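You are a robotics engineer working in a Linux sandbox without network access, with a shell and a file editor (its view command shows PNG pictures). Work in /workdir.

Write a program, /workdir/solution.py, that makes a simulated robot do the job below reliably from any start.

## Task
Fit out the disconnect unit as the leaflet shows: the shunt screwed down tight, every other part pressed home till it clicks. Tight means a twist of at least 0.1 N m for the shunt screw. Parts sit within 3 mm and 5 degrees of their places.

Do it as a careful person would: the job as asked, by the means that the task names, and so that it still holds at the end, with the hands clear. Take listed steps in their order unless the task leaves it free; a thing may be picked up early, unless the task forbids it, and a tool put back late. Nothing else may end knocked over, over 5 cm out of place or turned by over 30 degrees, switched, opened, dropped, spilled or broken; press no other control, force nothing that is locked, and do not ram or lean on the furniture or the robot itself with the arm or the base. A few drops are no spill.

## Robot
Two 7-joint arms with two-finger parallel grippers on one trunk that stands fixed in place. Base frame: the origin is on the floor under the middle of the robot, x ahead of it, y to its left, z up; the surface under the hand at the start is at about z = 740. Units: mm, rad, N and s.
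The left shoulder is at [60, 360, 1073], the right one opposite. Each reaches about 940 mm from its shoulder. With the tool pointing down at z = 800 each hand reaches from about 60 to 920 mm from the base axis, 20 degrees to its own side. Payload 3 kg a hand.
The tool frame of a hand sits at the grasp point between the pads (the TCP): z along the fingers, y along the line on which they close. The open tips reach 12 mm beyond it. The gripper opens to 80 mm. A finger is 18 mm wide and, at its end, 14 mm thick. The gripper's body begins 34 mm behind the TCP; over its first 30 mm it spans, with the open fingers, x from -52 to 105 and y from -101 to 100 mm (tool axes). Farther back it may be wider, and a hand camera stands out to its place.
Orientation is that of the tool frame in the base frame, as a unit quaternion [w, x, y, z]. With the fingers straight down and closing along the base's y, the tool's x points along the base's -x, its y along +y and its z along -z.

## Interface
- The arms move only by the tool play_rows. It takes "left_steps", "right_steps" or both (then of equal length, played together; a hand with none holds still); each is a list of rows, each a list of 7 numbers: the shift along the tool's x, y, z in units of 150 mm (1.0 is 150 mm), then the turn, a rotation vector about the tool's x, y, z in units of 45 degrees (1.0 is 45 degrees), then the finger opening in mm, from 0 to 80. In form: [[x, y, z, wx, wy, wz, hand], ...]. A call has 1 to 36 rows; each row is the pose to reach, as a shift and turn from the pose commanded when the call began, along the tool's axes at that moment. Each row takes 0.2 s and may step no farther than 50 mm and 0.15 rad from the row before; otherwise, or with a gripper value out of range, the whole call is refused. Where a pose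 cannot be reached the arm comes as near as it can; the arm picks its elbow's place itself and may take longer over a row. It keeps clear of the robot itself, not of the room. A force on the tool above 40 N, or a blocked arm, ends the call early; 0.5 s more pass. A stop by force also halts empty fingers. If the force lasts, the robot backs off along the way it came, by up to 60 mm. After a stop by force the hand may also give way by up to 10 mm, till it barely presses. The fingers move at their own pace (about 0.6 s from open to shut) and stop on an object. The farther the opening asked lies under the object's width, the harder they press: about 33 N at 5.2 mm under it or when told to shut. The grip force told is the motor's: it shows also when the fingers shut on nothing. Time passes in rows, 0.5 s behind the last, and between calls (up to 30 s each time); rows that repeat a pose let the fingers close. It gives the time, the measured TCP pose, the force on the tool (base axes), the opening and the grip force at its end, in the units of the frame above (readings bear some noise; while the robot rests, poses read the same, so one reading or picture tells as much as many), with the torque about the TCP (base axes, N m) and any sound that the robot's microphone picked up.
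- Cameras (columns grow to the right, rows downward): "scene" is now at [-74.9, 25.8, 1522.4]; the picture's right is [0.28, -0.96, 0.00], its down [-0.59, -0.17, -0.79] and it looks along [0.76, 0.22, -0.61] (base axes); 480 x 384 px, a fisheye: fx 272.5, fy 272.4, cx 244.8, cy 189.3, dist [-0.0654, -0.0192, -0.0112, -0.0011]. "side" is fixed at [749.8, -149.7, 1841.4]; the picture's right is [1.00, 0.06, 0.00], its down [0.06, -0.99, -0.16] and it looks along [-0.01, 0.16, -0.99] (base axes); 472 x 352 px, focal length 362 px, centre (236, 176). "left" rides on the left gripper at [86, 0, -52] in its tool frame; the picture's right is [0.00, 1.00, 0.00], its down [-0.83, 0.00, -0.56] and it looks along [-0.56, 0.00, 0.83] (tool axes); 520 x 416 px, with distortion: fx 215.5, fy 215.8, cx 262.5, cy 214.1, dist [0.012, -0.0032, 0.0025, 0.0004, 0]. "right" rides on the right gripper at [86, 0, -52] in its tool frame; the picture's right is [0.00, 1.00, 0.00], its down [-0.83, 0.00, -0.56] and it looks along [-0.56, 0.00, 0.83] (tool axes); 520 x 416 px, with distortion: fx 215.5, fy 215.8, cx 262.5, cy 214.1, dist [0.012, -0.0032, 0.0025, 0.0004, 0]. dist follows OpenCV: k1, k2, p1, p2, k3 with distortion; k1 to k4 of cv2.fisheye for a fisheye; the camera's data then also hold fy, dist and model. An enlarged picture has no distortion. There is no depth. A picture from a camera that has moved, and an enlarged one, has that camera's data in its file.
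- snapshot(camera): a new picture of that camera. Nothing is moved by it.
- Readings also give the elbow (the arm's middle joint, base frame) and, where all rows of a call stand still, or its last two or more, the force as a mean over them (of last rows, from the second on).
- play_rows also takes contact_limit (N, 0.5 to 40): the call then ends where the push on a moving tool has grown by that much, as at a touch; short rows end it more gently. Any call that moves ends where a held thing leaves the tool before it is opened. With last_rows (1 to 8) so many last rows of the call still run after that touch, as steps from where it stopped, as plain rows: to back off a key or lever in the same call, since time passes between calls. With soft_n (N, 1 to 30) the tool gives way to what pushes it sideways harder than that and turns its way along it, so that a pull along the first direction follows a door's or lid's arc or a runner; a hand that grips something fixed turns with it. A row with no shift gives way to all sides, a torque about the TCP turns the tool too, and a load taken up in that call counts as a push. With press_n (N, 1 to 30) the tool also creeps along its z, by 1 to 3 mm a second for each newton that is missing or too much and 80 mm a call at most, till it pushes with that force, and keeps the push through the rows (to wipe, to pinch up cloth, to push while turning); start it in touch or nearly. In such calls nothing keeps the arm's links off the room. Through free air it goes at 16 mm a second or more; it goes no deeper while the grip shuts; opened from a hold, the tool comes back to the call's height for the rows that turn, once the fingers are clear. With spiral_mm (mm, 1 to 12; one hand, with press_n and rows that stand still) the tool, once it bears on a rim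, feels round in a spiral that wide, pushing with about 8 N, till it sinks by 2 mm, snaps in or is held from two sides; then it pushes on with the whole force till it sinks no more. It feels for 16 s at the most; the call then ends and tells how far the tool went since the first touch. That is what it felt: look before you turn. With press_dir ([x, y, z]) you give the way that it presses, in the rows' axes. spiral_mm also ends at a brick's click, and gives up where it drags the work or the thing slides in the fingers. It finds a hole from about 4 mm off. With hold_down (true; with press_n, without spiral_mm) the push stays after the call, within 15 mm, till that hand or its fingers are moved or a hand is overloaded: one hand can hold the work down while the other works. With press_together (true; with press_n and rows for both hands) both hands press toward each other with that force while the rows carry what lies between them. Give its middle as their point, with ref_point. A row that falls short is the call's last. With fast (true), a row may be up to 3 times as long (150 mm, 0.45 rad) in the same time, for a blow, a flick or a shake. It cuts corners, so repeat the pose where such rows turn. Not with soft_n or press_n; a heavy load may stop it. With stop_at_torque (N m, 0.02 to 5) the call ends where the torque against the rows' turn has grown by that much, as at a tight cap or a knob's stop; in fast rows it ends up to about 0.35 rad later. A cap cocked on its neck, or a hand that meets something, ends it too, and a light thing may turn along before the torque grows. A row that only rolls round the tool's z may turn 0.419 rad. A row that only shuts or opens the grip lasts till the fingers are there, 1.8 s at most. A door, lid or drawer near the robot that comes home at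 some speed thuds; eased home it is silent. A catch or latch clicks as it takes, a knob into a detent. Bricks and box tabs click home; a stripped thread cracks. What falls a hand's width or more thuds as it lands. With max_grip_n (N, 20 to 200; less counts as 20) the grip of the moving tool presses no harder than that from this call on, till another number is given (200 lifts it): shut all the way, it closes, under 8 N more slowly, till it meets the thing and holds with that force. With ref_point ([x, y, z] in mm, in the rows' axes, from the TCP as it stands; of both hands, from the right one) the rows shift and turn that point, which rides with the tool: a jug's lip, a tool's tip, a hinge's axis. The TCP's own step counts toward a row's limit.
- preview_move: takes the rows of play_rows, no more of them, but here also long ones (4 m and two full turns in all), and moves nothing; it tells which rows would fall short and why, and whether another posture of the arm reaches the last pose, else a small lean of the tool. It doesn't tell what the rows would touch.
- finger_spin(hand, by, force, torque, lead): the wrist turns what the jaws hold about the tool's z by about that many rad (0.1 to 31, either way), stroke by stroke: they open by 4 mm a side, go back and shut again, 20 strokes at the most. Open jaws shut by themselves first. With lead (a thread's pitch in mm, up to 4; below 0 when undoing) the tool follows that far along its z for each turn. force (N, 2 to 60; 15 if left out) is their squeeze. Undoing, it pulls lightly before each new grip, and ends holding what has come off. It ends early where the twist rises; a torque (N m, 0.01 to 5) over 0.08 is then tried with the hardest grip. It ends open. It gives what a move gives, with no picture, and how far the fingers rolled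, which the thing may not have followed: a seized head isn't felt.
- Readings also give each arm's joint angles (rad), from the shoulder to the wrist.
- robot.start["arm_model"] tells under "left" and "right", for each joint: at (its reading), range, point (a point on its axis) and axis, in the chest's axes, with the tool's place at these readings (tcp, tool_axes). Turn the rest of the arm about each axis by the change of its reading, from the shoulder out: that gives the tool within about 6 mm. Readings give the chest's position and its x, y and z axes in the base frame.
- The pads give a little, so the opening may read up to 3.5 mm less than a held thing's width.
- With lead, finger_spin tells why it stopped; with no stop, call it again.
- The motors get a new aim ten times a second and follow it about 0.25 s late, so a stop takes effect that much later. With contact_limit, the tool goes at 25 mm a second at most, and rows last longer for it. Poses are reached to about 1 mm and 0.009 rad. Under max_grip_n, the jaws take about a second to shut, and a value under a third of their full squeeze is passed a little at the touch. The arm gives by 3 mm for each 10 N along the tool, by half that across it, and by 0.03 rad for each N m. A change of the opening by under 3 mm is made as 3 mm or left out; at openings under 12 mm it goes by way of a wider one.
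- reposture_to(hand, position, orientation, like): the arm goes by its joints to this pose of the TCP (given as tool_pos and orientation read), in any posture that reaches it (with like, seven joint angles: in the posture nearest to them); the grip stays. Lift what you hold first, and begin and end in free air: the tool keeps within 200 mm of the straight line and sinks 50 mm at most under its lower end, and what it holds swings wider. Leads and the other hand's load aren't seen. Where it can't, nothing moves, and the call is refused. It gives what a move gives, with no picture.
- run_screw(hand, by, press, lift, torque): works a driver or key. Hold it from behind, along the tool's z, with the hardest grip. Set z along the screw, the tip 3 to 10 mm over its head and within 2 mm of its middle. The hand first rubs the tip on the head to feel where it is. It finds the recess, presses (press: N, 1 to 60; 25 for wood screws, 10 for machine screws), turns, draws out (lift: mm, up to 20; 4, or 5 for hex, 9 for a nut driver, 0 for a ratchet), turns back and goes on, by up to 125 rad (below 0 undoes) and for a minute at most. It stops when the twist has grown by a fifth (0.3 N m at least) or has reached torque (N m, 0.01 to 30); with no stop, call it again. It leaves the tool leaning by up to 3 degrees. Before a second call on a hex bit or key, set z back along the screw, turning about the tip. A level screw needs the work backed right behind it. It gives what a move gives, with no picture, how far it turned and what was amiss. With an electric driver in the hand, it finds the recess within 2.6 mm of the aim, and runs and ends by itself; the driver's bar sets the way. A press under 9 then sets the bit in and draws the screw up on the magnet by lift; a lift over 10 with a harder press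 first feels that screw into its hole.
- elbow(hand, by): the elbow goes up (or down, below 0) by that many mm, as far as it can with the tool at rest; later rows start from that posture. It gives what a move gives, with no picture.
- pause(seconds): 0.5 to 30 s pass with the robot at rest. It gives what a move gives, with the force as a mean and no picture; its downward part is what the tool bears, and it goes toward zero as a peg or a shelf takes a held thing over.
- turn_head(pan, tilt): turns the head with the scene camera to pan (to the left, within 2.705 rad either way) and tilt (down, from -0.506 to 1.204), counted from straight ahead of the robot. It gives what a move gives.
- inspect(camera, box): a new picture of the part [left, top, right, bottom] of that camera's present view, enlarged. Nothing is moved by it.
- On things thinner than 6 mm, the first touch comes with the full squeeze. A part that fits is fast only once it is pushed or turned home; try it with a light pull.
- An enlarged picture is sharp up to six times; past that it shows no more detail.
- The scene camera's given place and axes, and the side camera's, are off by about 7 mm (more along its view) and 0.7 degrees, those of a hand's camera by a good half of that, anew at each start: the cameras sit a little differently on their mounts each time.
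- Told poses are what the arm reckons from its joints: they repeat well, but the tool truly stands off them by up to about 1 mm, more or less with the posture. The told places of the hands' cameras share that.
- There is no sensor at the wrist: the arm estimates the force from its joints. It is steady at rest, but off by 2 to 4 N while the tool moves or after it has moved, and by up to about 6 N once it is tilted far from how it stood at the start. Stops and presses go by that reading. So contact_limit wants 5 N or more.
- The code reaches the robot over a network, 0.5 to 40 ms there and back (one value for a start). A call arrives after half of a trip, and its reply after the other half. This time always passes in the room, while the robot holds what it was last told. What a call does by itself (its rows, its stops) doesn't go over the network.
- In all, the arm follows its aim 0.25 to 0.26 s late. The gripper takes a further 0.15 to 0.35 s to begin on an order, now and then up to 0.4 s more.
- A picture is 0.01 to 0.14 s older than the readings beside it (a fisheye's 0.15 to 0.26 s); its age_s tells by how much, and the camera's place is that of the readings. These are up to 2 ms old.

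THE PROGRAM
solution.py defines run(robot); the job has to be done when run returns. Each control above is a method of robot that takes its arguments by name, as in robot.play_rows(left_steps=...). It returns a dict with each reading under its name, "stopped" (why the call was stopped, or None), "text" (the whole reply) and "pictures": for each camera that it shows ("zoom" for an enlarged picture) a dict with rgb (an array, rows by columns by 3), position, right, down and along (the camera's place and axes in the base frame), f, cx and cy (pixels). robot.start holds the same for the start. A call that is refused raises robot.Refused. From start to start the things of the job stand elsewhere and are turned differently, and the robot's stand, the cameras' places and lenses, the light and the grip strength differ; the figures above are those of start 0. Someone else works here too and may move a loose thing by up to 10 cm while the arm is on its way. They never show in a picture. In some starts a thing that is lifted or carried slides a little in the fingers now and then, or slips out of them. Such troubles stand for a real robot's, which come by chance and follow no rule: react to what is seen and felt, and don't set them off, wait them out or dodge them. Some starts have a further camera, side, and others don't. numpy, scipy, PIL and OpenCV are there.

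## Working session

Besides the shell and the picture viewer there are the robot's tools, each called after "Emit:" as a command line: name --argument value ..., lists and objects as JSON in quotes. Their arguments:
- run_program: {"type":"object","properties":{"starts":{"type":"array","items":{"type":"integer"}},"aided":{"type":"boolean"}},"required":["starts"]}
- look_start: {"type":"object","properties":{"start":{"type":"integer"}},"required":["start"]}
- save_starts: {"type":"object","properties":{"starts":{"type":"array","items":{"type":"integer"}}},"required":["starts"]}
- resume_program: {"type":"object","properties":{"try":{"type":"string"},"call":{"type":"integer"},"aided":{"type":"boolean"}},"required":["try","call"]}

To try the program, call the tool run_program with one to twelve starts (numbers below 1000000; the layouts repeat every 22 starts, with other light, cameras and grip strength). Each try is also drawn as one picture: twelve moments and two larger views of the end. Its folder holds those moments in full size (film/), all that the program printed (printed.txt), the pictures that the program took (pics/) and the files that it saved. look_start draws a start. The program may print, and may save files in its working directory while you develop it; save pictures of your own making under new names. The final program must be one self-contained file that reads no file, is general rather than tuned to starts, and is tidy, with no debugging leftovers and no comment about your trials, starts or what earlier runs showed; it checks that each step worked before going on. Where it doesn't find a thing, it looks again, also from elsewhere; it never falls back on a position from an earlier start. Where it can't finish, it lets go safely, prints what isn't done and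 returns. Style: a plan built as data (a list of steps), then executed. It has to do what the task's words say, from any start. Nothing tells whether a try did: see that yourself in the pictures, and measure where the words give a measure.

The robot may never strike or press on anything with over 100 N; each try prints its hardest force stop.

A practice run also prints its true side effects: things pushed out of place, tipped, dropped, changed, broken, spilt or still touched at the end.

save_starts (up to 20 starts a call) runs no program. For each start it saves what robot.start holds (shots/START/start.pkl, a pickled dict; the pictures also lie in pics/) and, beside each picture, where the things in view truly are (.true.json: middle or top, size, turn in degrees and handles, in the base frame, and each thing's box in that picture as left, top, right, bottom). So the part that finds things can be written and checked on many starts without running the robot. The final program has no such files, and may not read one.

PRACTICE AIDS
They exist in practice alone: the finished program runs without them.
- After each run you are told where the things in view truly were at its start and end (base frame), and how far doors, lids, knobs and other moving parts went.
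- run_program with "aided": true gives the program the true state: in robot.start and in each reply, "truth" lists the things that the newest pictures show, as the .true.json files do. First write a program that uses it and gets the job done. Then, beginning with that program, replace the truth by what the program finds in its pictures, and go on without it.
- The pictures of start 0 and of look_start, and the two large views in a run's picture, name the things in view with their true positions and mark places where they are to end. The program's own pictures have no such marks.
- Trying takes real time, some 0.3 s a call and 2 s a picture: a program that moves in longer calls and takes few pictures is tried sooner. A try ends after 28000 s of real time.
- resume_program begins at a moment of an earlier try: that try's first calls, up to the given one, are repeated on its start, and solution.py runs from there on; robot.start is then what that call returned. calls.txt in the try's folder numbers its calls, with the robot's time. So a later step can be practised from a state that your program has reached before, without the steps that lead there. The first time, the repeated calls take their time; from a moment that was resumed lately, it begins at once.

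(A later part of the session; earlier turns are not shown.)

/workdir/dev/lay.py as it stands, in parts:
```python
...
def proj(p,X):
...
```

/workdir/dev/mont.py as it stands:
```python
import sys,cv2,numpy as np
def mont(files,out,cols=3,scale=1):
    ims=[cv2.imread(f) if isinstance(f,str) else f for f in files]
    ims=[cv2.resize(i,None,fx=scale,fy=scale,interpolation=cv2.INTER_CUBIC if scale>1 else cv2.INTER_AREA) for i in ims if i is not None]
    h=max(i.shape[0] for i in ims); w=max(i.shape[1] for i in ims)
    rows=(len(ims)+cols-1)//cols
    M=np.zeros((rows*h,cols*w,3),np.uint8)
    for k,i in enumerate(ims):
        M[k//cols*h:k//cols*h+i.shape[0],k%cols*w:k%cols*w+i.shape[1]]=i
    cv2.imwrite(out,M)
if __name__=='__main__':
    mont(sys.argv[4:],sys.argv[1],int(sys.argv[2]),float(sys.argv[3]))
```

View /workdir/view/m1.png

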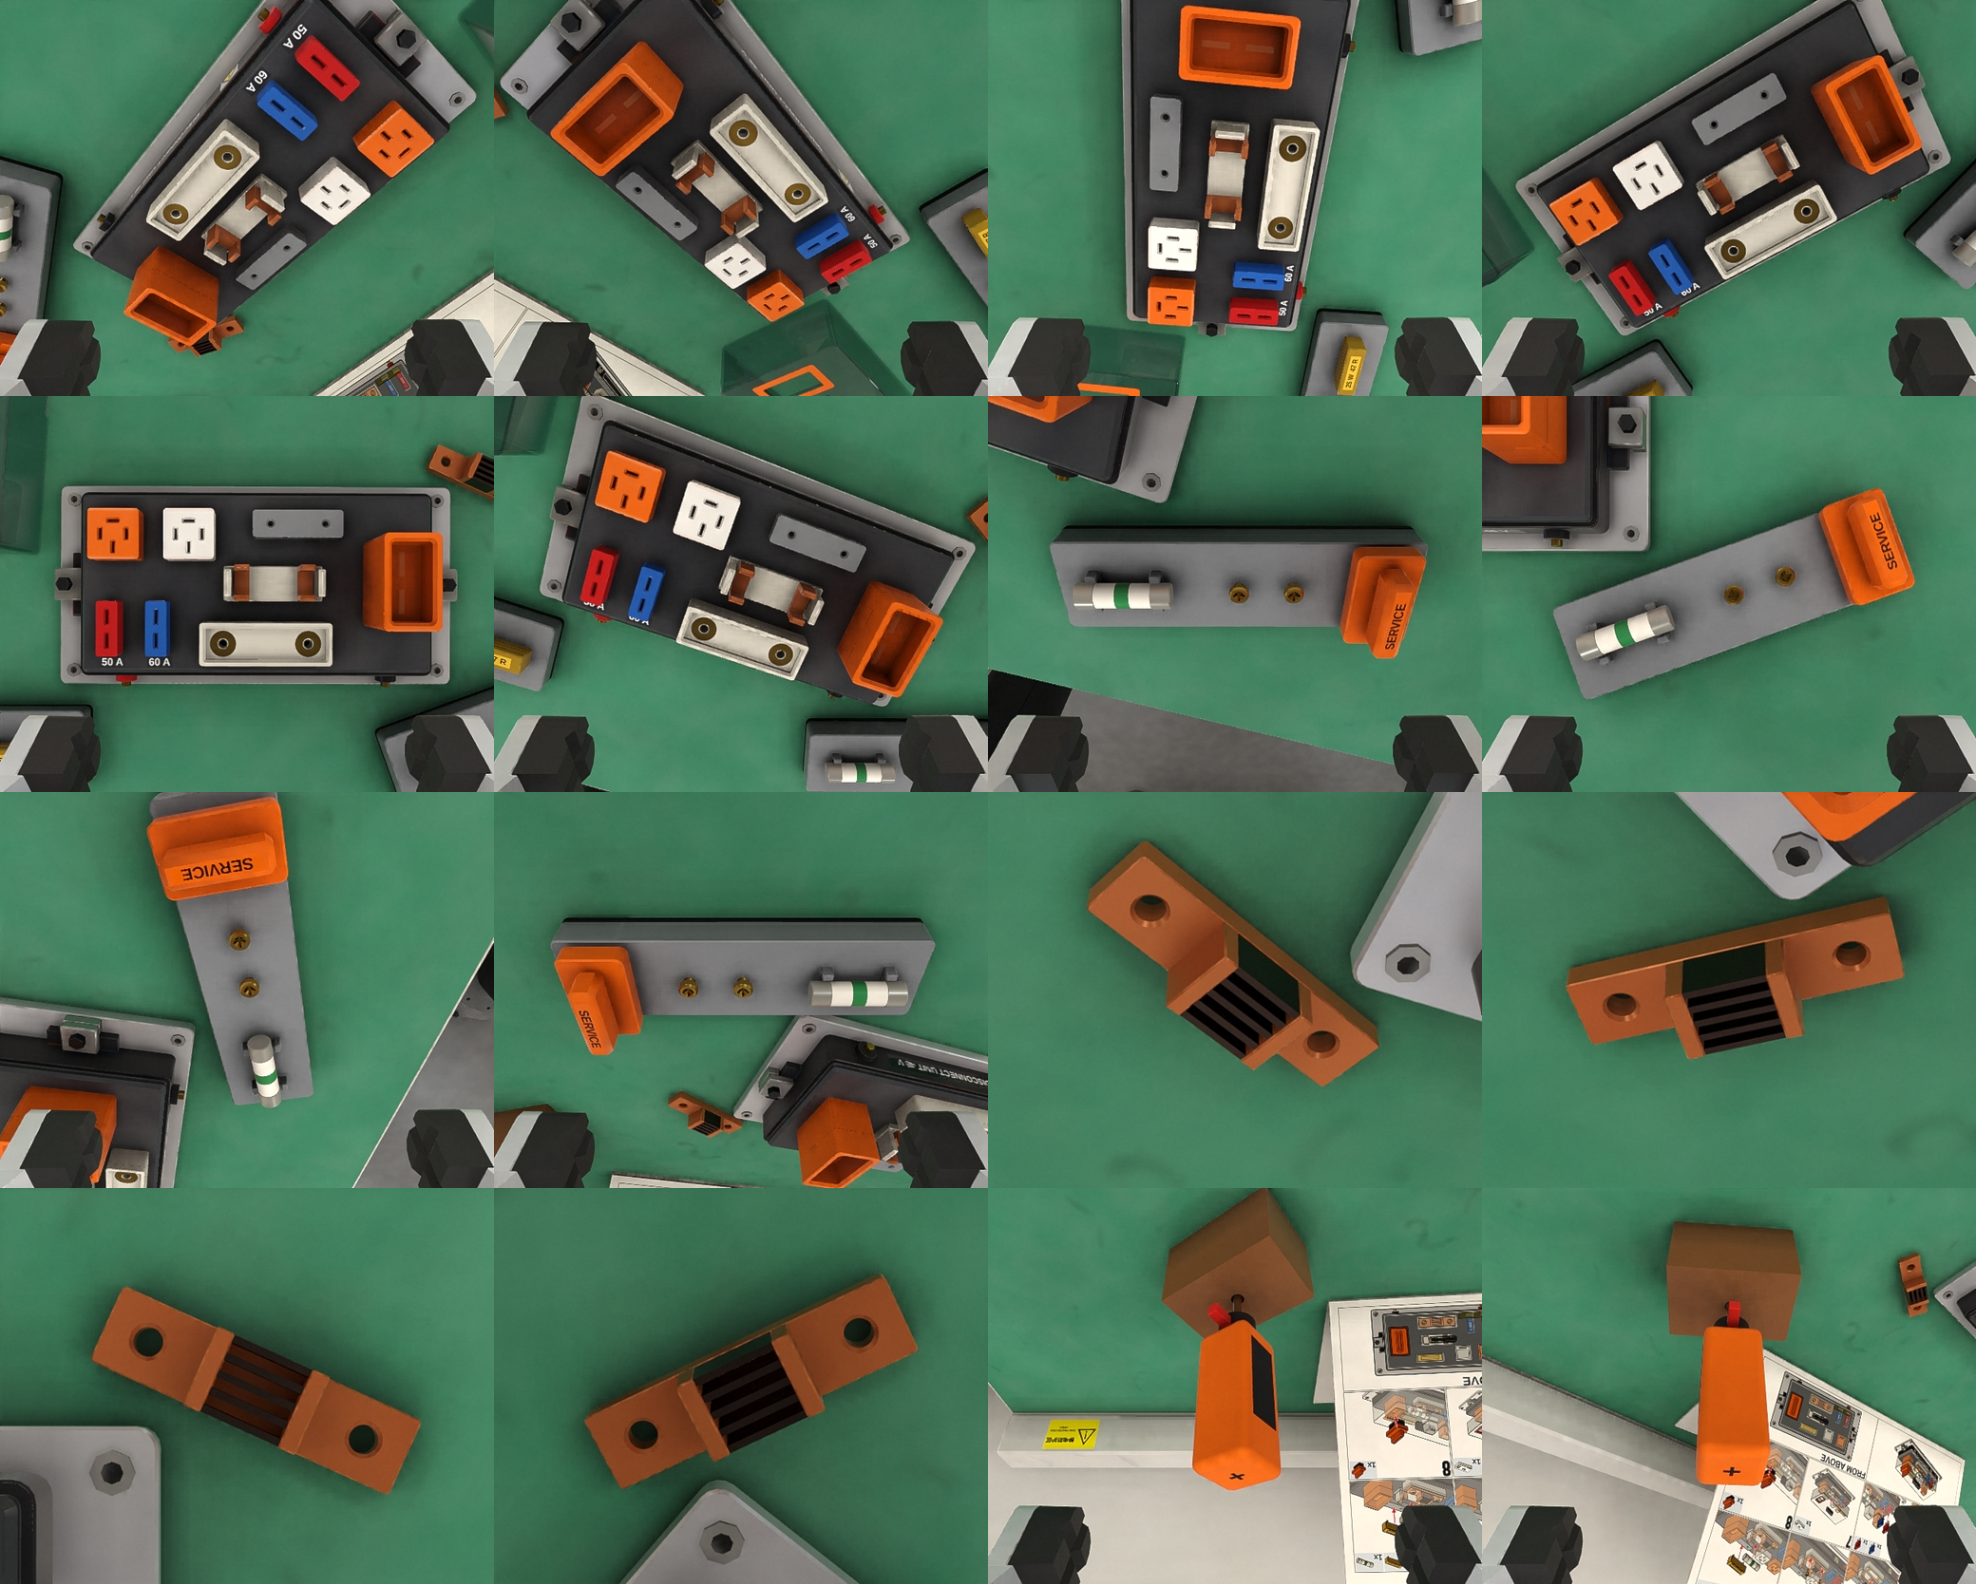

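```bash
cd /workdir; cat > dev/ortho.py <<'E'
import numpy as np,cv2,pickle,sys
from lay import proj
def load(n): return pickle.load(open(n+'.pkl','rb'))
def ortho(p,c,yaw,z,w,h,s,grid=10):
    a=np.radians(yaw); ex=np.array([np.cos(a),np.sin(a),0]); ey=np.array([-np.sin(a),np.cos(a),0])
    X,Y=np.meshgrid((np.arange(int(w*s))+0.)/s-w/2,h/2-(np.arange(int(h*s))+0.)/s)
    P=np.array([c[0],c[1],z])+X[...,None]*ex+Y[...,None]*ey
    u,v=proj(p,P); im=cv2.remap(p['rgb'][:,:,::-1].copy(),u.astype('f4'),v.astype('f4'),cv2.INTER_CUBIC)
    if grid:
        for x in range(-int(w/2)//grid*grid,int(w/2)+1,grid):
            for y in range(-int(h/2)//grid*grid,int(h/2)+1,grid):
                cv2.circle(im,(int((x+w/2)*s),int((h/2-y)*s)),1,(255,255,0) if x%50 or y%50 else (255,0,255),-1)
            if x%(2*grid)==0: cv2.putText(im,str(x),(int((x+w/2)*s)-8,10),0,.4,(0,255,255))
        for y in range(-int(h/2)//grid*grid,int(h/2)+1,grid): cv2.putText(im,str(y),(0,int((h/2-y)*s)+4),0,.4,(0,255,255))
    return im
E
cd dev; python3 - <<'E'
from ortho import *
from mont import mont
R='../runs/006_start1/'
mont([ortho(load(R+n),[760,-45],-90,790,260,140,3.6) for n in ['u6a','u0a','u4a','u7a']],'../view/m1.png',2)
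E
```

```text
(no output)
```

View /workdir/view/m1.png

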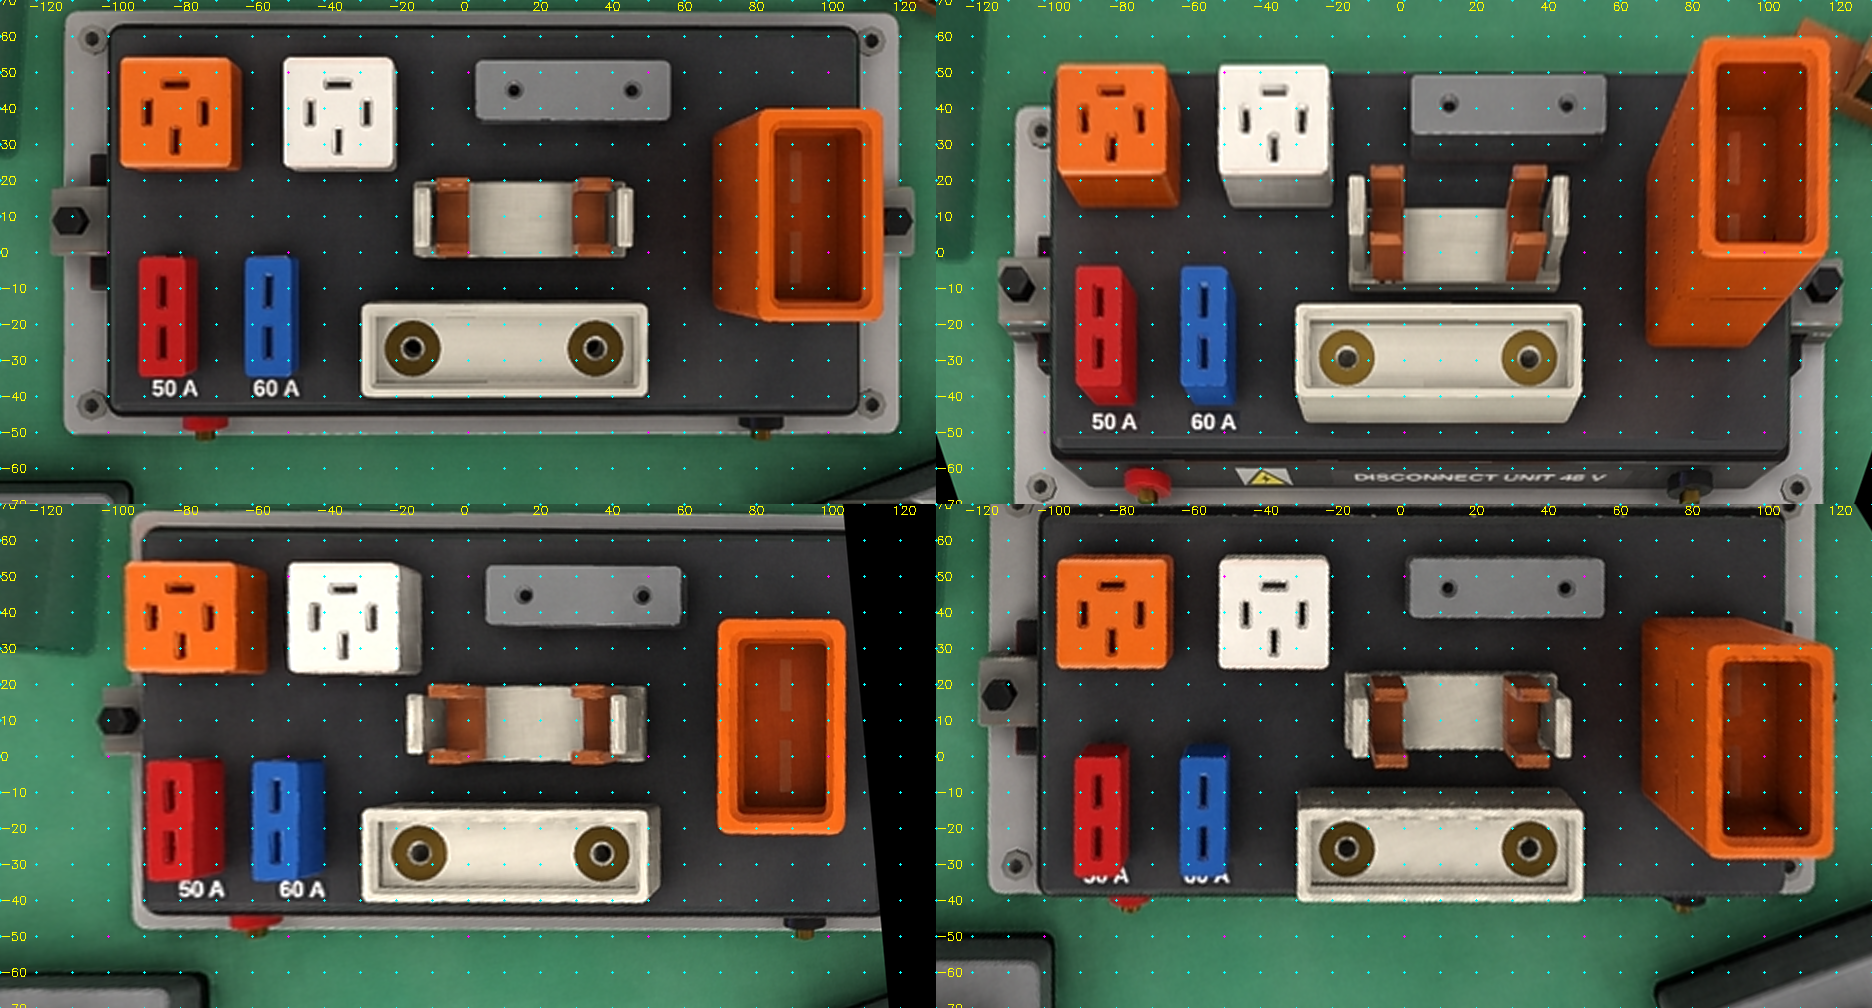

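```bash
cd /workdir/dev; cat > fit0.py <<'E'
"""dev geometry fitter"""
import numpy as np,cv2,pickle
from scipy.spatial.transform import Rotation as Rot
np.set_printoptions(precision=2,suppress=True,linewidth=170)
def T(p=(0,0,0),r=(0,0,0)):
    M=np.eye(4); M[:3,:3]=cv2.Rodrigues(np.radians(np.array(r,float)))[0]; M[:3,3]=p; return M
def ap(M,X): return X@M[:3,:3].T+M[:3,3]
inv=np.linalg.inv
TINT=dict(dark=(-1,-1,-1),light=(1,1,1),orange=(1,-.2,-.8),red=(1,-1,0),blue=(-1,0,1),yellow=(.5,.5,-1),brass=(.4,.2,-1),copper=(1,-1,0),green=(-1,.7,0),notgreen=(1,-1,.4))
def ring(w,d,r,n=4):
    r=min(r,w/2,d/2)
    if r<=0: return np.array([[w,d],[-w,d],[-w,-d],[w,-d]])/2.
    out=[]
    for k,(sx,sy) in enumerate([(1,1),(-1,1),(-1,-1),(1,-1)]):
        a=(k+np.arange(n+1)/n)*np.pi/2
        out.append(np.c_[sx*(w/2-r)+r*np.cos(a),sy*(d/2-r)+r*np.sin(a)])
    return np.vstack(out)
def box(t,x,y,w,d,z0,z1,r=0,axis='z'):
    q=ring(w,d,r)+[x,y]; V=np.vstack([np.c_[q,np.full(len(q),z)] for z in ([z0,z1] if z1!=z0 else [z0])])
    if axis=='x': V=V[:,[2,0,1]]
    if axis=='y': V=V[:,[0,2,1]]
    return (t,V)
def mark(t,x,y,w,d,z,r=0): return box(t,x,y,w,d,z,z,r)
def disc(t,x,y,d,z): return box(t,x,y,d,d,z,z,d/2-1e-3)
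class View:
    def __init__(s,fn):
        p=pickle.load(open(fn+'.pkl','rb')); s.p=p; s.name=fn.split('/')[-1]
        s.rgb=p['rgb']; s.im=cv2.GaussianBlur(p['rgb'].astype('f4'),(0,0),0.8)
        M=np.eye(4); R=np.array([p['right'],p['down'],p['along']]).T; u,_,v=np.linalg.svd(R); M[:3,:3]=u@v; M[:3,3]=p['position']; s.told=M
        s.f=p['f']; s.c=np.array([p['cx'],p['cy']]); s.tool=np.eye(4); s.tool[:3,:3]=p['tR']; s.tool[:3,3]=p['tp']; s.open=p['open']
    def px(s,Q): return s.f*Q[...,:2]/Q[...,2:]+s.c
def hits(o,X,lo,hi):
    d=X-o; d=np.where(abs(d)<1e-9,1e-9,d)
    a=(lo[None]-o)/d[:,None]; b=(hi[None]-o)/d[:,None]
    t0=np.minimum(a,b).max(2); t1=np.maximum(a,b).min(2)
    return np.where(t0<t1,t0,np.inf)
def outline(model,M,v,gap=5,fingers=None):
    """M: object->camera"""
    o=inv(M)[:3,3]; S=[]
    lo=np.array([V.min(0) for _,V in model]); hi=np.array([V.max(0) for _,V in model]); solid=(hi-lo).min(1)>0
    for k,(t,V) in enumerate(model):
        if t is None: continue
        Q=ap(M,V)
        if Q[:,2].min()<5: continue
        u=v.px(Q); h=cv2.convexHull(u.astype('f4'),returnPoints=False)[:,0]; h2=np.roll(h,-1)
        e=u[h2]-u[h]; L=np.linalg.norm(e,axis=1)+1e-9; cum=np.r_[0,np.cumsum(L)]
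        n=max(10,int(cum[-1]/gap)); a=(np.arange(n)+.5)/n*cum[-1]; j=np.searchsorted(cum,a)-1; w=(a-cum[j])/L[j]
        nn=np.c_[e[j,1],-e[j,0]]/L[j,None]; X=V[h[j]]*(1-w[:,None])+V[h2[j]]*w[:,None]; Qs=ap(M,X); uu=v.px(Qs)
        ok=(uu>4).all(1)&(uu<np.array(v.rgb.shape[1::-1])-5).all(1)
        oth=solid.copy(); oth[k]=False
        if oth.any():
            same=np.array([m[0]==t for m in model])[oth]
            for off in (-2,2.5):
                Y=ap(inv(M),Qs+np.c_[nn*off*Qs[:,2:]/v.f,0*w]); th=hits(o,Y,lo[oth],hi[oth])
                ok&=~(th<1-1.2/Qs[:,2:]).any(1)
                if off>0 and solid[k]: ok&=~np.isfinite(th[:,same]).any(1)
        if fingers is not None:
            Ft=inv(v.tool)@v.told; g=v.open/2
            ok&=~(hits(Ft[:3,3],ap(Ft,Qs),np.array([[-16,g-4,-40],[-16,-g-28,-40]]),np.array([[16,g+28,16],[16,4-g,16]]))<1).any(1)
        S+=[(k,h[j[i]],h2[j[i]],w[i],*uu[i],*nn[i],*TINT[t]) for i in np.flatnonzero(ok)]
    return np.array(S).reshape(-1,11)
def measure(v,S,rng):
    u,n,t=S[:,4:6],S[:,6:8],S[:,8:11]; t=t/np.linalg.norm(t,axis=1)[:,None]
    s=np.arange(-rng-1,rng+1.01,.5); tg=np.c_[-n[:,1],n[:,0]]; P=0
    for b in (-1.2,0,1.2):
        q=(u+b*tg)[:,None]+s[None,:,None]*n[:,None]; P=P+cv2.remap(v.im,q[...,0].astype('f4'),q[...,1].astype('f4'),cv2.INTER_LINEAR,borderMode=cv2.BORDER_REPLICATE)/3
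    c=(P*t[:,None]).sum(2); g=(c[:,:-2]-c[:,2:]); s=s[1:-1]
    sc=g*np.exp(-.5*(s/rng)**2); sc[:,1:-1][(g[:,1:-1]<g[:,2:])|(g[:,1:-1]<g[:,:-2])]=-1e3; j=sc[:,1:-1].argmax(1)+1; i=np.arange(len(j))
    a,b,c=g[i,j-1],g[i,j],g[i,j+1]; d=s[j]+.25*np.clip((a-c)/np.minimum(a-2*b+c,-1e-6),-2,2)
    w=np.clip((b-2)/8,0,1)*(sc[i,j]>0)
    return u+d[:,None]*n,w
def pts(model,S):
    off=np.r_[0,np.cumsum([len(V) for _,V in model])]; A=np.vstack([V for _,V in model]); o=off[S[:,0].astype(int)]
    return A[o+S[:,1].astype(int)]*(1-S[:,3:4])+A[o+S[:,2].astype(int)]*S[:,3:4]
def solve(P,sig,views,modelf,posef,ranges=(10,6,4,3,2,2),gap=6,verbose=True):
    keys=list(sig); x0=np.array([P[k] for k in keys],float); x=x0.copy(); sg=np.array([sig[k] for k in keys])
    def D(x): q=dict(P); q.update(zip(keys,x)); return q
    for rng in ranges:
        q=D(x); m=modelf(q); obs=[]
        for v in views:
            S=outline(m,posef(q,v),v,gap,True)
            if len(S): obs.append((v,S,*measure(v,S,rng*max(1,v.f/500))))
        def res(x):
            q=D(x); m=modelf(q)
            return np.concatenate([((v.px(ap(posef(q,v),pts(m,S)))-U)*S[:,6:8]).sum(1)/max(1,v.f/500)**.5 for v,S,U,w in obs])
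        W=np.concatenate([o[3] for o in obs]); r=res(x); J=np.array([(res(x+.01*e)-r)/.01 for e in np.eye(len(x))]).T; dx=0*x
        for it in range(6):
            e=r+J@dx; w=W/(1+(e/(rng*.25))**2)
            H=J.T@(J*w[:,None])+np.diag(1/sg**2); dx=np.linalg.solve(H,-J.T@(w*r)-(x-x0)/sg**2)
        x=x+dx
    if verbose: print('n',len(r),'inl',(W*(abs(e)<1)).mean(),'med',np.median(abs(e)))
    return D(x)
def draw(v,m,M,s=2,rng=3):
    im=cv2.resize(v.rgb[:,:,::-1],None,fx=s,fy=s,interpolation=cv2.INTER_CUBIC); S=outline(m,M,v,4,True)
    if len(S):
        U,w=measure(v,S,rng)
        for a,b,c in zip(S[:,4:6],U,w): cv2.circle(im,tuple(np.round((a+.5)*s-.5).astype(int)),1,(0,255,0) if c>.3 and np.linalg.norm(a-b)<1 else (255,0,255),-1)
    return im
def cam(q,v,side='m'):
    n=v.name[:2]
    return v.told@T([q[side+a] for a in 'xyz'],[q[side+a] for a in 'abc'])
def with_noise(q,v,M):
    n=v.name[:2]
    if n+'_x' not in q: return M
    return T([q[n+'_'+a] for a in 'xyz'])@M
E
cat > g_unit.py <<'E'
from fit0 import *
from mont import mont
R='../runs/006_start1/'
G=dict(ox=-84,oy=30,wx=-39,wy=30,rz=50,rw=30,sx=7.8,sy=7.8,sl=7,st=1.8,rdx=-88,bx=-58,by=-26,bz=50,bs=7,bl=8.5,bw=12,bd=32,resx=25,resy=36,resz=46,resp=16,resw=54,resd=16,hd=2.5,
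 nx=6,ny=-36,nz=51,nw=79,nd=25,dz=47,dp=25,dd=15,tx=84,ty=0,tz=82,tw=30,td=52,deck=36,fx=12,fy=0,fz=39,fw=60,fd=20,pw=280,pd=140,pz=5,ez=60,ex=28,ew=3,ed=16,cx=19.5,cw=8,cd=20,cz=62)
def model(g):
    m=[]; z0=g['deck']
    for t,x,y in (('orange',g['ox'],g['oy']),('light',g['wx'],g['wy'])):
        m+=[box(t,x,y,g['rw'],g['rw'],z0,g['rz'],2.5),mark('dark',x,y+g['sy'],g['sl'],g['st'],g['rz']),mark('dark',x,y-g['sy'],g['st'],g['sl'],g['rz'])]+[mark('dark',x+s*g['sx'],y,g['st'],g['sl'],g['rz']) for s in(-1,1)]
    for t,x in (('red',g['rdx']),('blue',g['bx'])):
        m+=[box(t,x,g['by'],g['bw'],g['bd'],z0,g['bz'],2)]+[mark('dark',x,g['by']+s*g['bs'],g['st'],g['bl'],g['bz']) for s in(-1,1)]
    m+=[box('light',g['resx'],g['resy'],g['resw'],g['resd'],g['resz'],g['resz'],2)]+[disc('dark',g['resx']+s*g['resp'],g['resy'],g['hd'],g['resz']) for s in(-1,1)]
    m+=[box('light',g['nx'],g['ny'],g['nw'],g['nd'],z0,g['nz'],2)]
    m+=[box('orange',g['tx'],g['ty'],g['tw'],g['td'],z0,g['tz'],3)]
    m+=[box('light',g['fx'],g['fy'],g['fw'],g['fd'],z0,g['fz'],1)]+[box('light',g['fx']+s*g['ex'],g['fy'],g['ew'],g['ed'],z0,g['ez'],0) for s in(-1,1)]
    m+=[box('copper',g['fx']+s*g['cx'],g['fy'],g['cw'],g['cd'],g['fz'],g['cz'],0) for s in(-1,1)]
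    return m
def model2(g): return [disc('dark',g['nx']+s*g['dp'],g['ny'],g['dd'],g['dz']) for s in(-1,1)]
def pose(q,v): return inv(with_noise(q,v,cam(q,v)))@T([q['X'],q['Y'],q['Z']],[0,0,q['A']])
if __name__=='__main__':
    P=dict(G,X=768.5,Y=-48.5,Z=740,A=-90,**{'m'+a:0 for a in 'xyzabc'})
    va=[View(R+'u%da'%i) for i in range(8)]; vz=[View(R+'u%d%s'%(i,c)) for i in range(8) for c in 'bcd']
    ms={'m'+a:s for a,s in zip('xyzabc',[4,4,4,.5,.5,.5])}
    P=solve(P,dict(X=5,Y=5,A=3,**ms),va,model,pose,(10,8,5,4))
    for i in range(8): P.update({'u%d_%s'%(i,a):0 for a in 'xyz'})
    ns={k:.05 for k in P if '_' in k}
    gs={k:3 for k in G if k not in('wx','wy','pw','pd','pz','dz','dp','dd')}
    P=solve(P,dict(X=5,Y=5,A=3,**ms,**gs,**ns),va,model,pose,(6,5,4,3))
    P=solve(P,dict(X=5,Y=5,A=3,**ms,**gs,**ns),va+vz,model,pose,(3,2),gap=10)
    P=solve(P,dict(dz=5,dp=2,dd=2),va+vz,model2,pose,(6,3,2))
    print({k:round(float(v),2) for k,v in P.items()}); pickle.dump(P,open('unit.pkl','wb'))
    mont([draw(v,model(P),pose(P,v),1.8) for v in (va[0],va[3],va[4],va[7])],'../view/m1.png',2)
E
time python3 g_unit.py
```

```text
n 3938 inl 0.5520096964400387 med 0.8485681724786639
n 3925 inl 0.9372334729681785 med 0.21847233130466287
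n 10571 inl 0.9507003477238274 med 0.21009098264226778
n 1100 inl 1.0 med 0.1611738415636727
{'ox': -84.56, 'oy': 30.01, 'wx': -39.0, 'wy': 30.0, 'rz': 47.96, 'rw': 30.98, 'sx': 7.93, 'sy': 7.88, 'sl': 6.63, 'st': 1.7, 'rdx': -88.5, 'bx': -58.79, 'by': -27.46, 'bz': 47.01, 'bs': 7.21, 'bl': 8.4, 'bw': 13.17, 'bd': 33.93, 'resx': 27.37, 'resy': 36.92, 'resz': 45.42, 'resp': 16.81, 'resw': 55.49, 'resd': 16.83, 'hd': 3.22, 'nx': 7.59, 'ny': -36.37, 'nz': 51.22, 'nw': 79.42, 'nd': 25.99, 'dz': 47.82, 'dp': 25.77, 'dd': 15.96, 'tx': 85.82, 'ty': 0.2, 'tz': 75.1, 'tw': 31.8, 'td': 53.55, 'deck': 36.24, 'fx': 12.54, 'fy': 0.26, 'fz': 40.65, 'fw': 61.34, 'fd': 21.63, 'pw': 280.0, 'pd': 140.0, 'pz': 5.0, 'ez': 56.38, 'ex': 27.69, 'ew': 3.91, 'ed': 15.54, 'cx': 19.31, 'cw': 8.69, 'cd': 21.19, 'cz': 56.5, 'X': 768.9, 'Y': -47.44, 'Z': 740.0, 'A': -89.58, 'mx': -2.87, 'my': 1.94, 'mz': -1.24, 'ma': 0.34, 'mb': 0.59, 'mc': -0.43, 'u0_x': 0.11, 'u0_y': -0.29, 'u0_z': -0.01, 'u1_x': 0.13, 'u1_y': 0.17, 'u1_z': 0.09, 'u2_x': -0.01, 'u2_y': 0.01, 'u2_z': -0.02, 'u3_x': -0.15, 'u3_y': -0.05, 'u3_z': -0.15, 'u4_x': -0.1, 'u4_y': 0.02, 'u4_z': -0.03, 'u5_x': -0.03, 'u5_y': 0.21, 'u5_z': 0.03, 'u6_x': 0.11, 'u6_y': -0.15, 'u6_z': 0.0, 'u7_x': -0.07, 'u7_y': 0.08, 'u7_z': 0.1}
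real	0m3.875s
user	0m4.297s
sys	0m0.249s
```

View /workdir/view/m1.png

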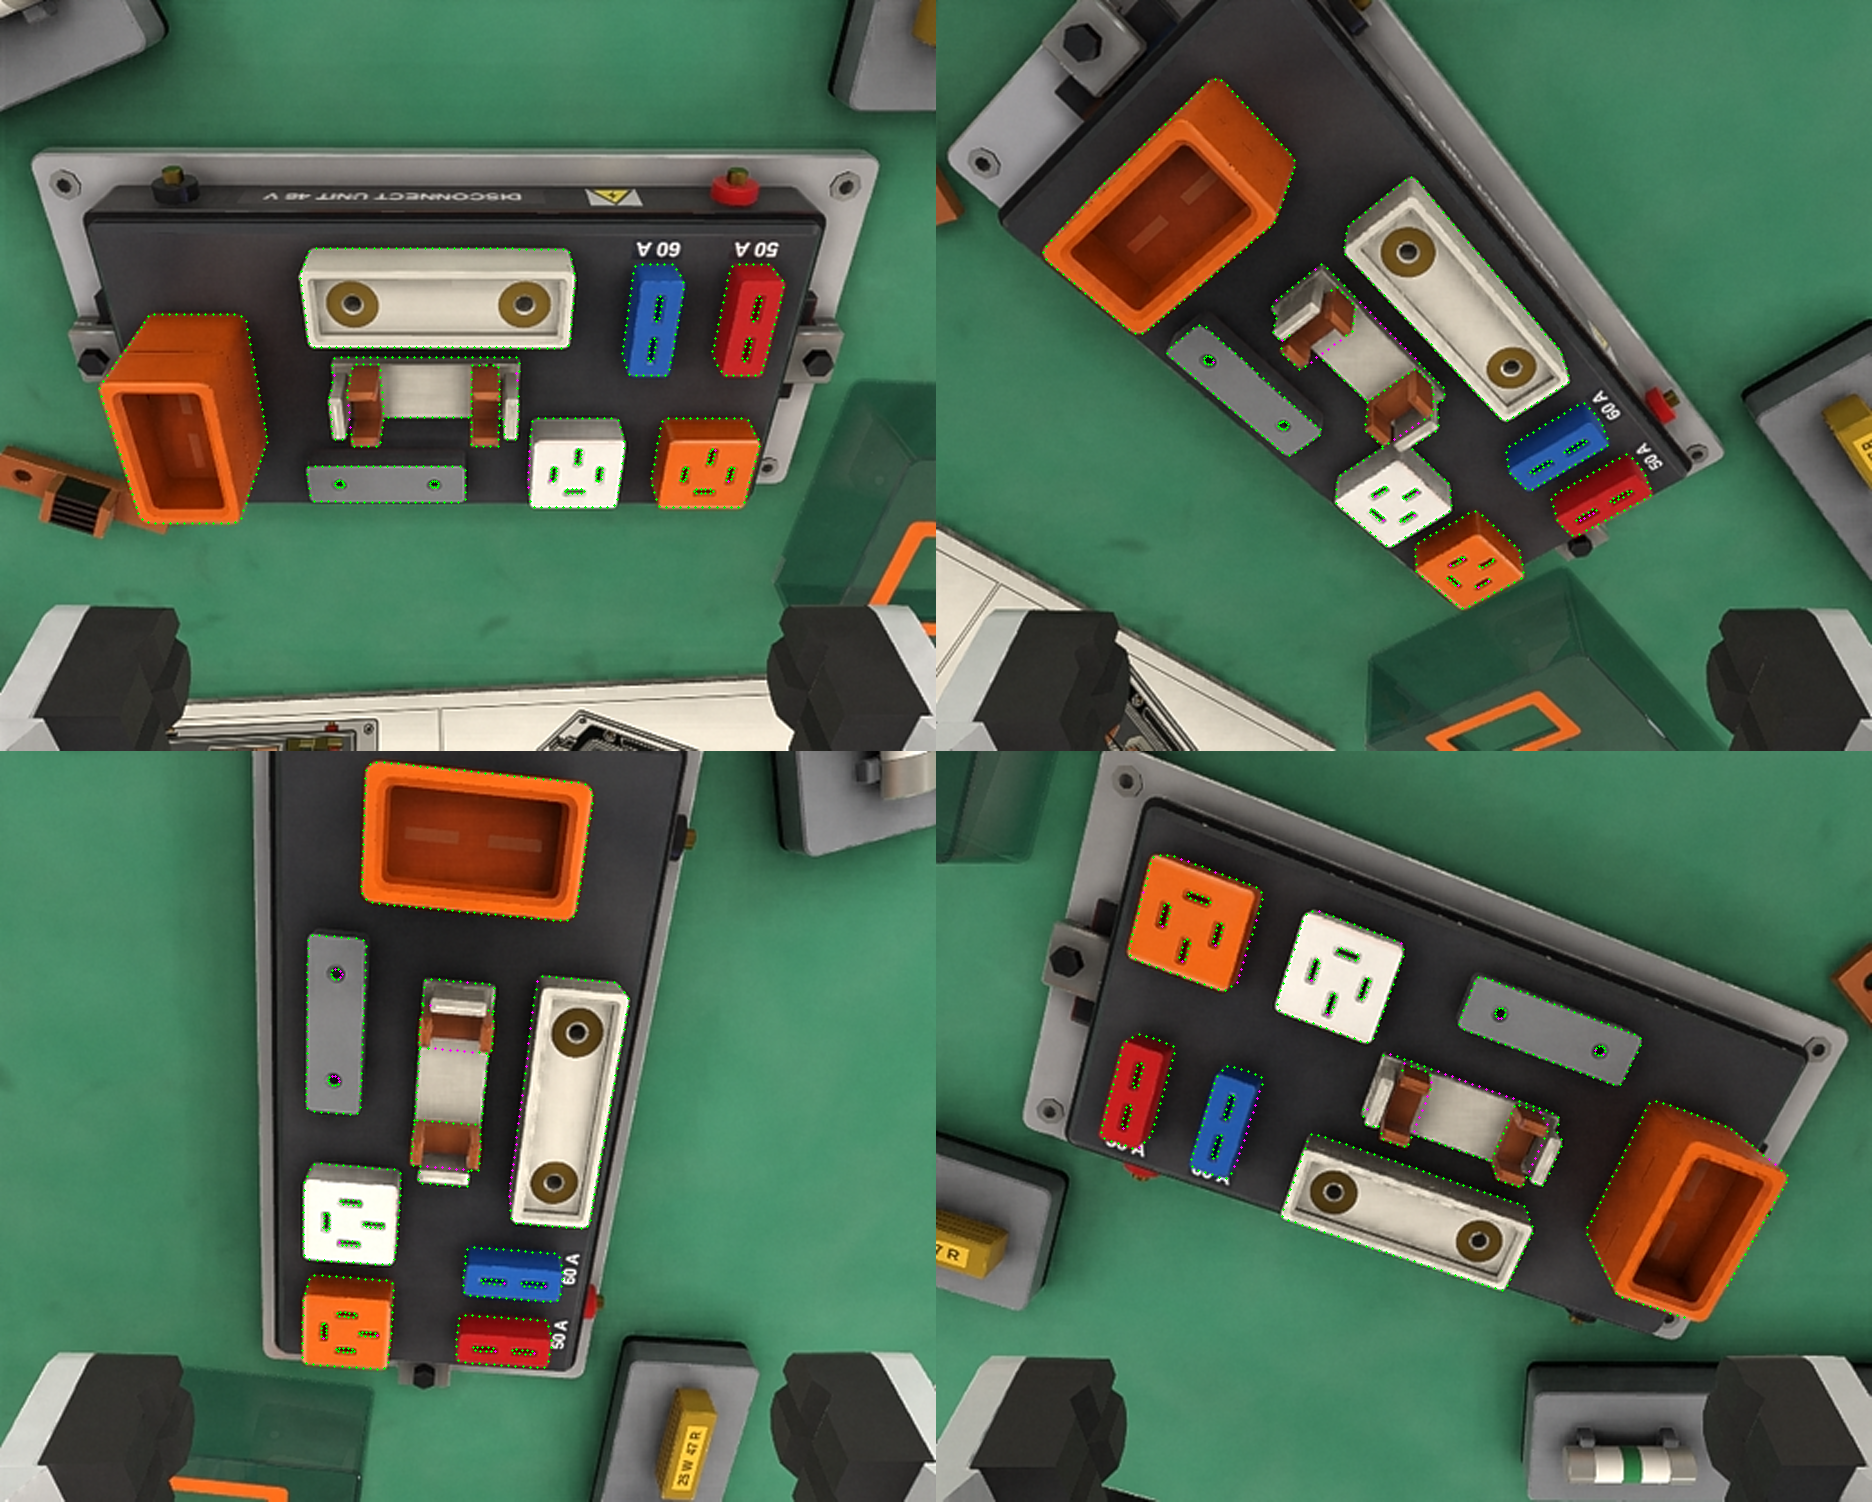

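```bash
cd /workdir/dev; cat > g_unit2.py <<'E'
from g_unit import *
P=pickle.load(open('unit.pkl','rb'))
FIX=dict(ox=-86,oy=30,wx=-40,wy=30,rdx=-90,bx=-60,by=-28,resx=27,resy=37,resp=17,nx=7,ny=-37,dp=26,tx=86,ty=0,fx=12,fy=0)
P.update(FIX); P['Y']-=.7
va=[View(R+'u%da'%i) for i in range(8)]; vz=[View(R+'u%d%s'%(i,c)) for i in range(8) for c in 'bcd']
ms={'m'+a:s for a,s in zip('xyzabc',[40,40,40,5,5,5])}
ns={k:.05 for k in P if '_' in k}
gs={k:30 for k in G if k not in FIX and k not in('pw','pd','pz','dz','dd')}
P=solve(P,dict(X=50,Y=50,A=30,**ms,**gs,**ns),va+vz,model,pose,(4,3,2,2),gap=10)
P=solve(P,dict(dz=5,dd=2),va+vz,model2,pose,(6,3,2))
P.update(px=0,py=0,Bw=222,Bd=112,Bx=0,By=0,Bz=36,pw=290,pd=148)
def m3(g): return [box('notgreen',g['px'],g['py'],g['pw'],g['pd'],0,g['pz'],6)]+[(None,V) for t,V in model(g)]+[box(None,0,0,224,114,5,36)]
print({k:round(float(v),2) for k,v in P.items() if '_' not in k}); pickle.dump(P,open('unit2.pkl','wb'))
from ortho import ortho
def corr(v,P):
    M=cam(P,v); p=dict(v.p); p.update(position=M[:3,3],right=M[:3,0],down=M[:3,1],along=M[:3,2]); return p
mont([ortho(corr(va[i],P),[P['X'],P['Y']],P['A'],z,300,170,3.1) for i,z in ((6,745),(6,776),(0,745),(0,776))],'../view/m1.png',2)
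E
python3 g_unit2.py; R=../runs/006_start1; python3 mont.py ../view/m2.png 4 0.95 $R/h{0,1,2,3}d.png $R/h{0,1}b.png $R/h{0,1}c.png $R/f{0,2}b.png $R/f{0,2}d.png  $R/f{0,1}c.png $R/c{0,1}b.png
```

```text
n 10573 inl 0.9507304813015094 med 0.20690148083249388
n 1100 inl 1.0 med 0.15701086791916974
{'ox': -86.0, 'oy': 30.0, 'wx': -40.0, 'wy': 30.0, 'rz': 47.99, 'rw': 31.26, 'sx': 8.0, 'sy': 7.96, 'sl': 6.69, 'st': 1.71, 'rdx': -90.0, 'bx': -60.0, 'by': -28.0, 'bz': 46.96, 'bs': 7.27, 'bl': 8.48, 'bw': 13.31, 'bd': 34.25, 'resx': 27.0, 'resy': 37.0, 'resz': 45.41, 'resp': 17.0, 'resw': 56.01, 'resd': 16.99, 'hd': 3.24, 'nx': 7.0, 'ny': -37.0, 'nz': 51.32, 'nw': 80.16, 'nd': 26.21, 'dz': 47.83, 'dp': 26.0, 'dd': 16.11, 'tx': 86.0, 'ty': 0.0, 'tz': 75.32, 'tw': 32.11, 'td': 54.07, 'deck': 36.13, 'fx': 12.0, 'fy': 0.0, 'fz': 40.6, 'fw': 61.94, 'fd': 21.83, 'pw': 290.0, 'pd': 148.0, 'pz': 5.0, 'ez': 56.46, 'ex': 27.95, 'ew': 3.94, 'ed': 15.71, 'cx': 19.49, 'cw': 8.78, 'cd': 21.4, 'cz': 56.58, 'X': 769.25, 'Y': -48.11, 'Z': 740.0, 'A': -89.61, 'mx': -2.9, 'my': 1.89, 'mz': -3.62, 'ma': 0.33, 'mb': 0.59, 'mc': -0.41, 'px': 0.0, 'py': 0.0, 'Bw': 222.0, 'Bd': 112.0, 'Bx': 0.0, 'By': 0.0, 'Bz': 36.0}
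```

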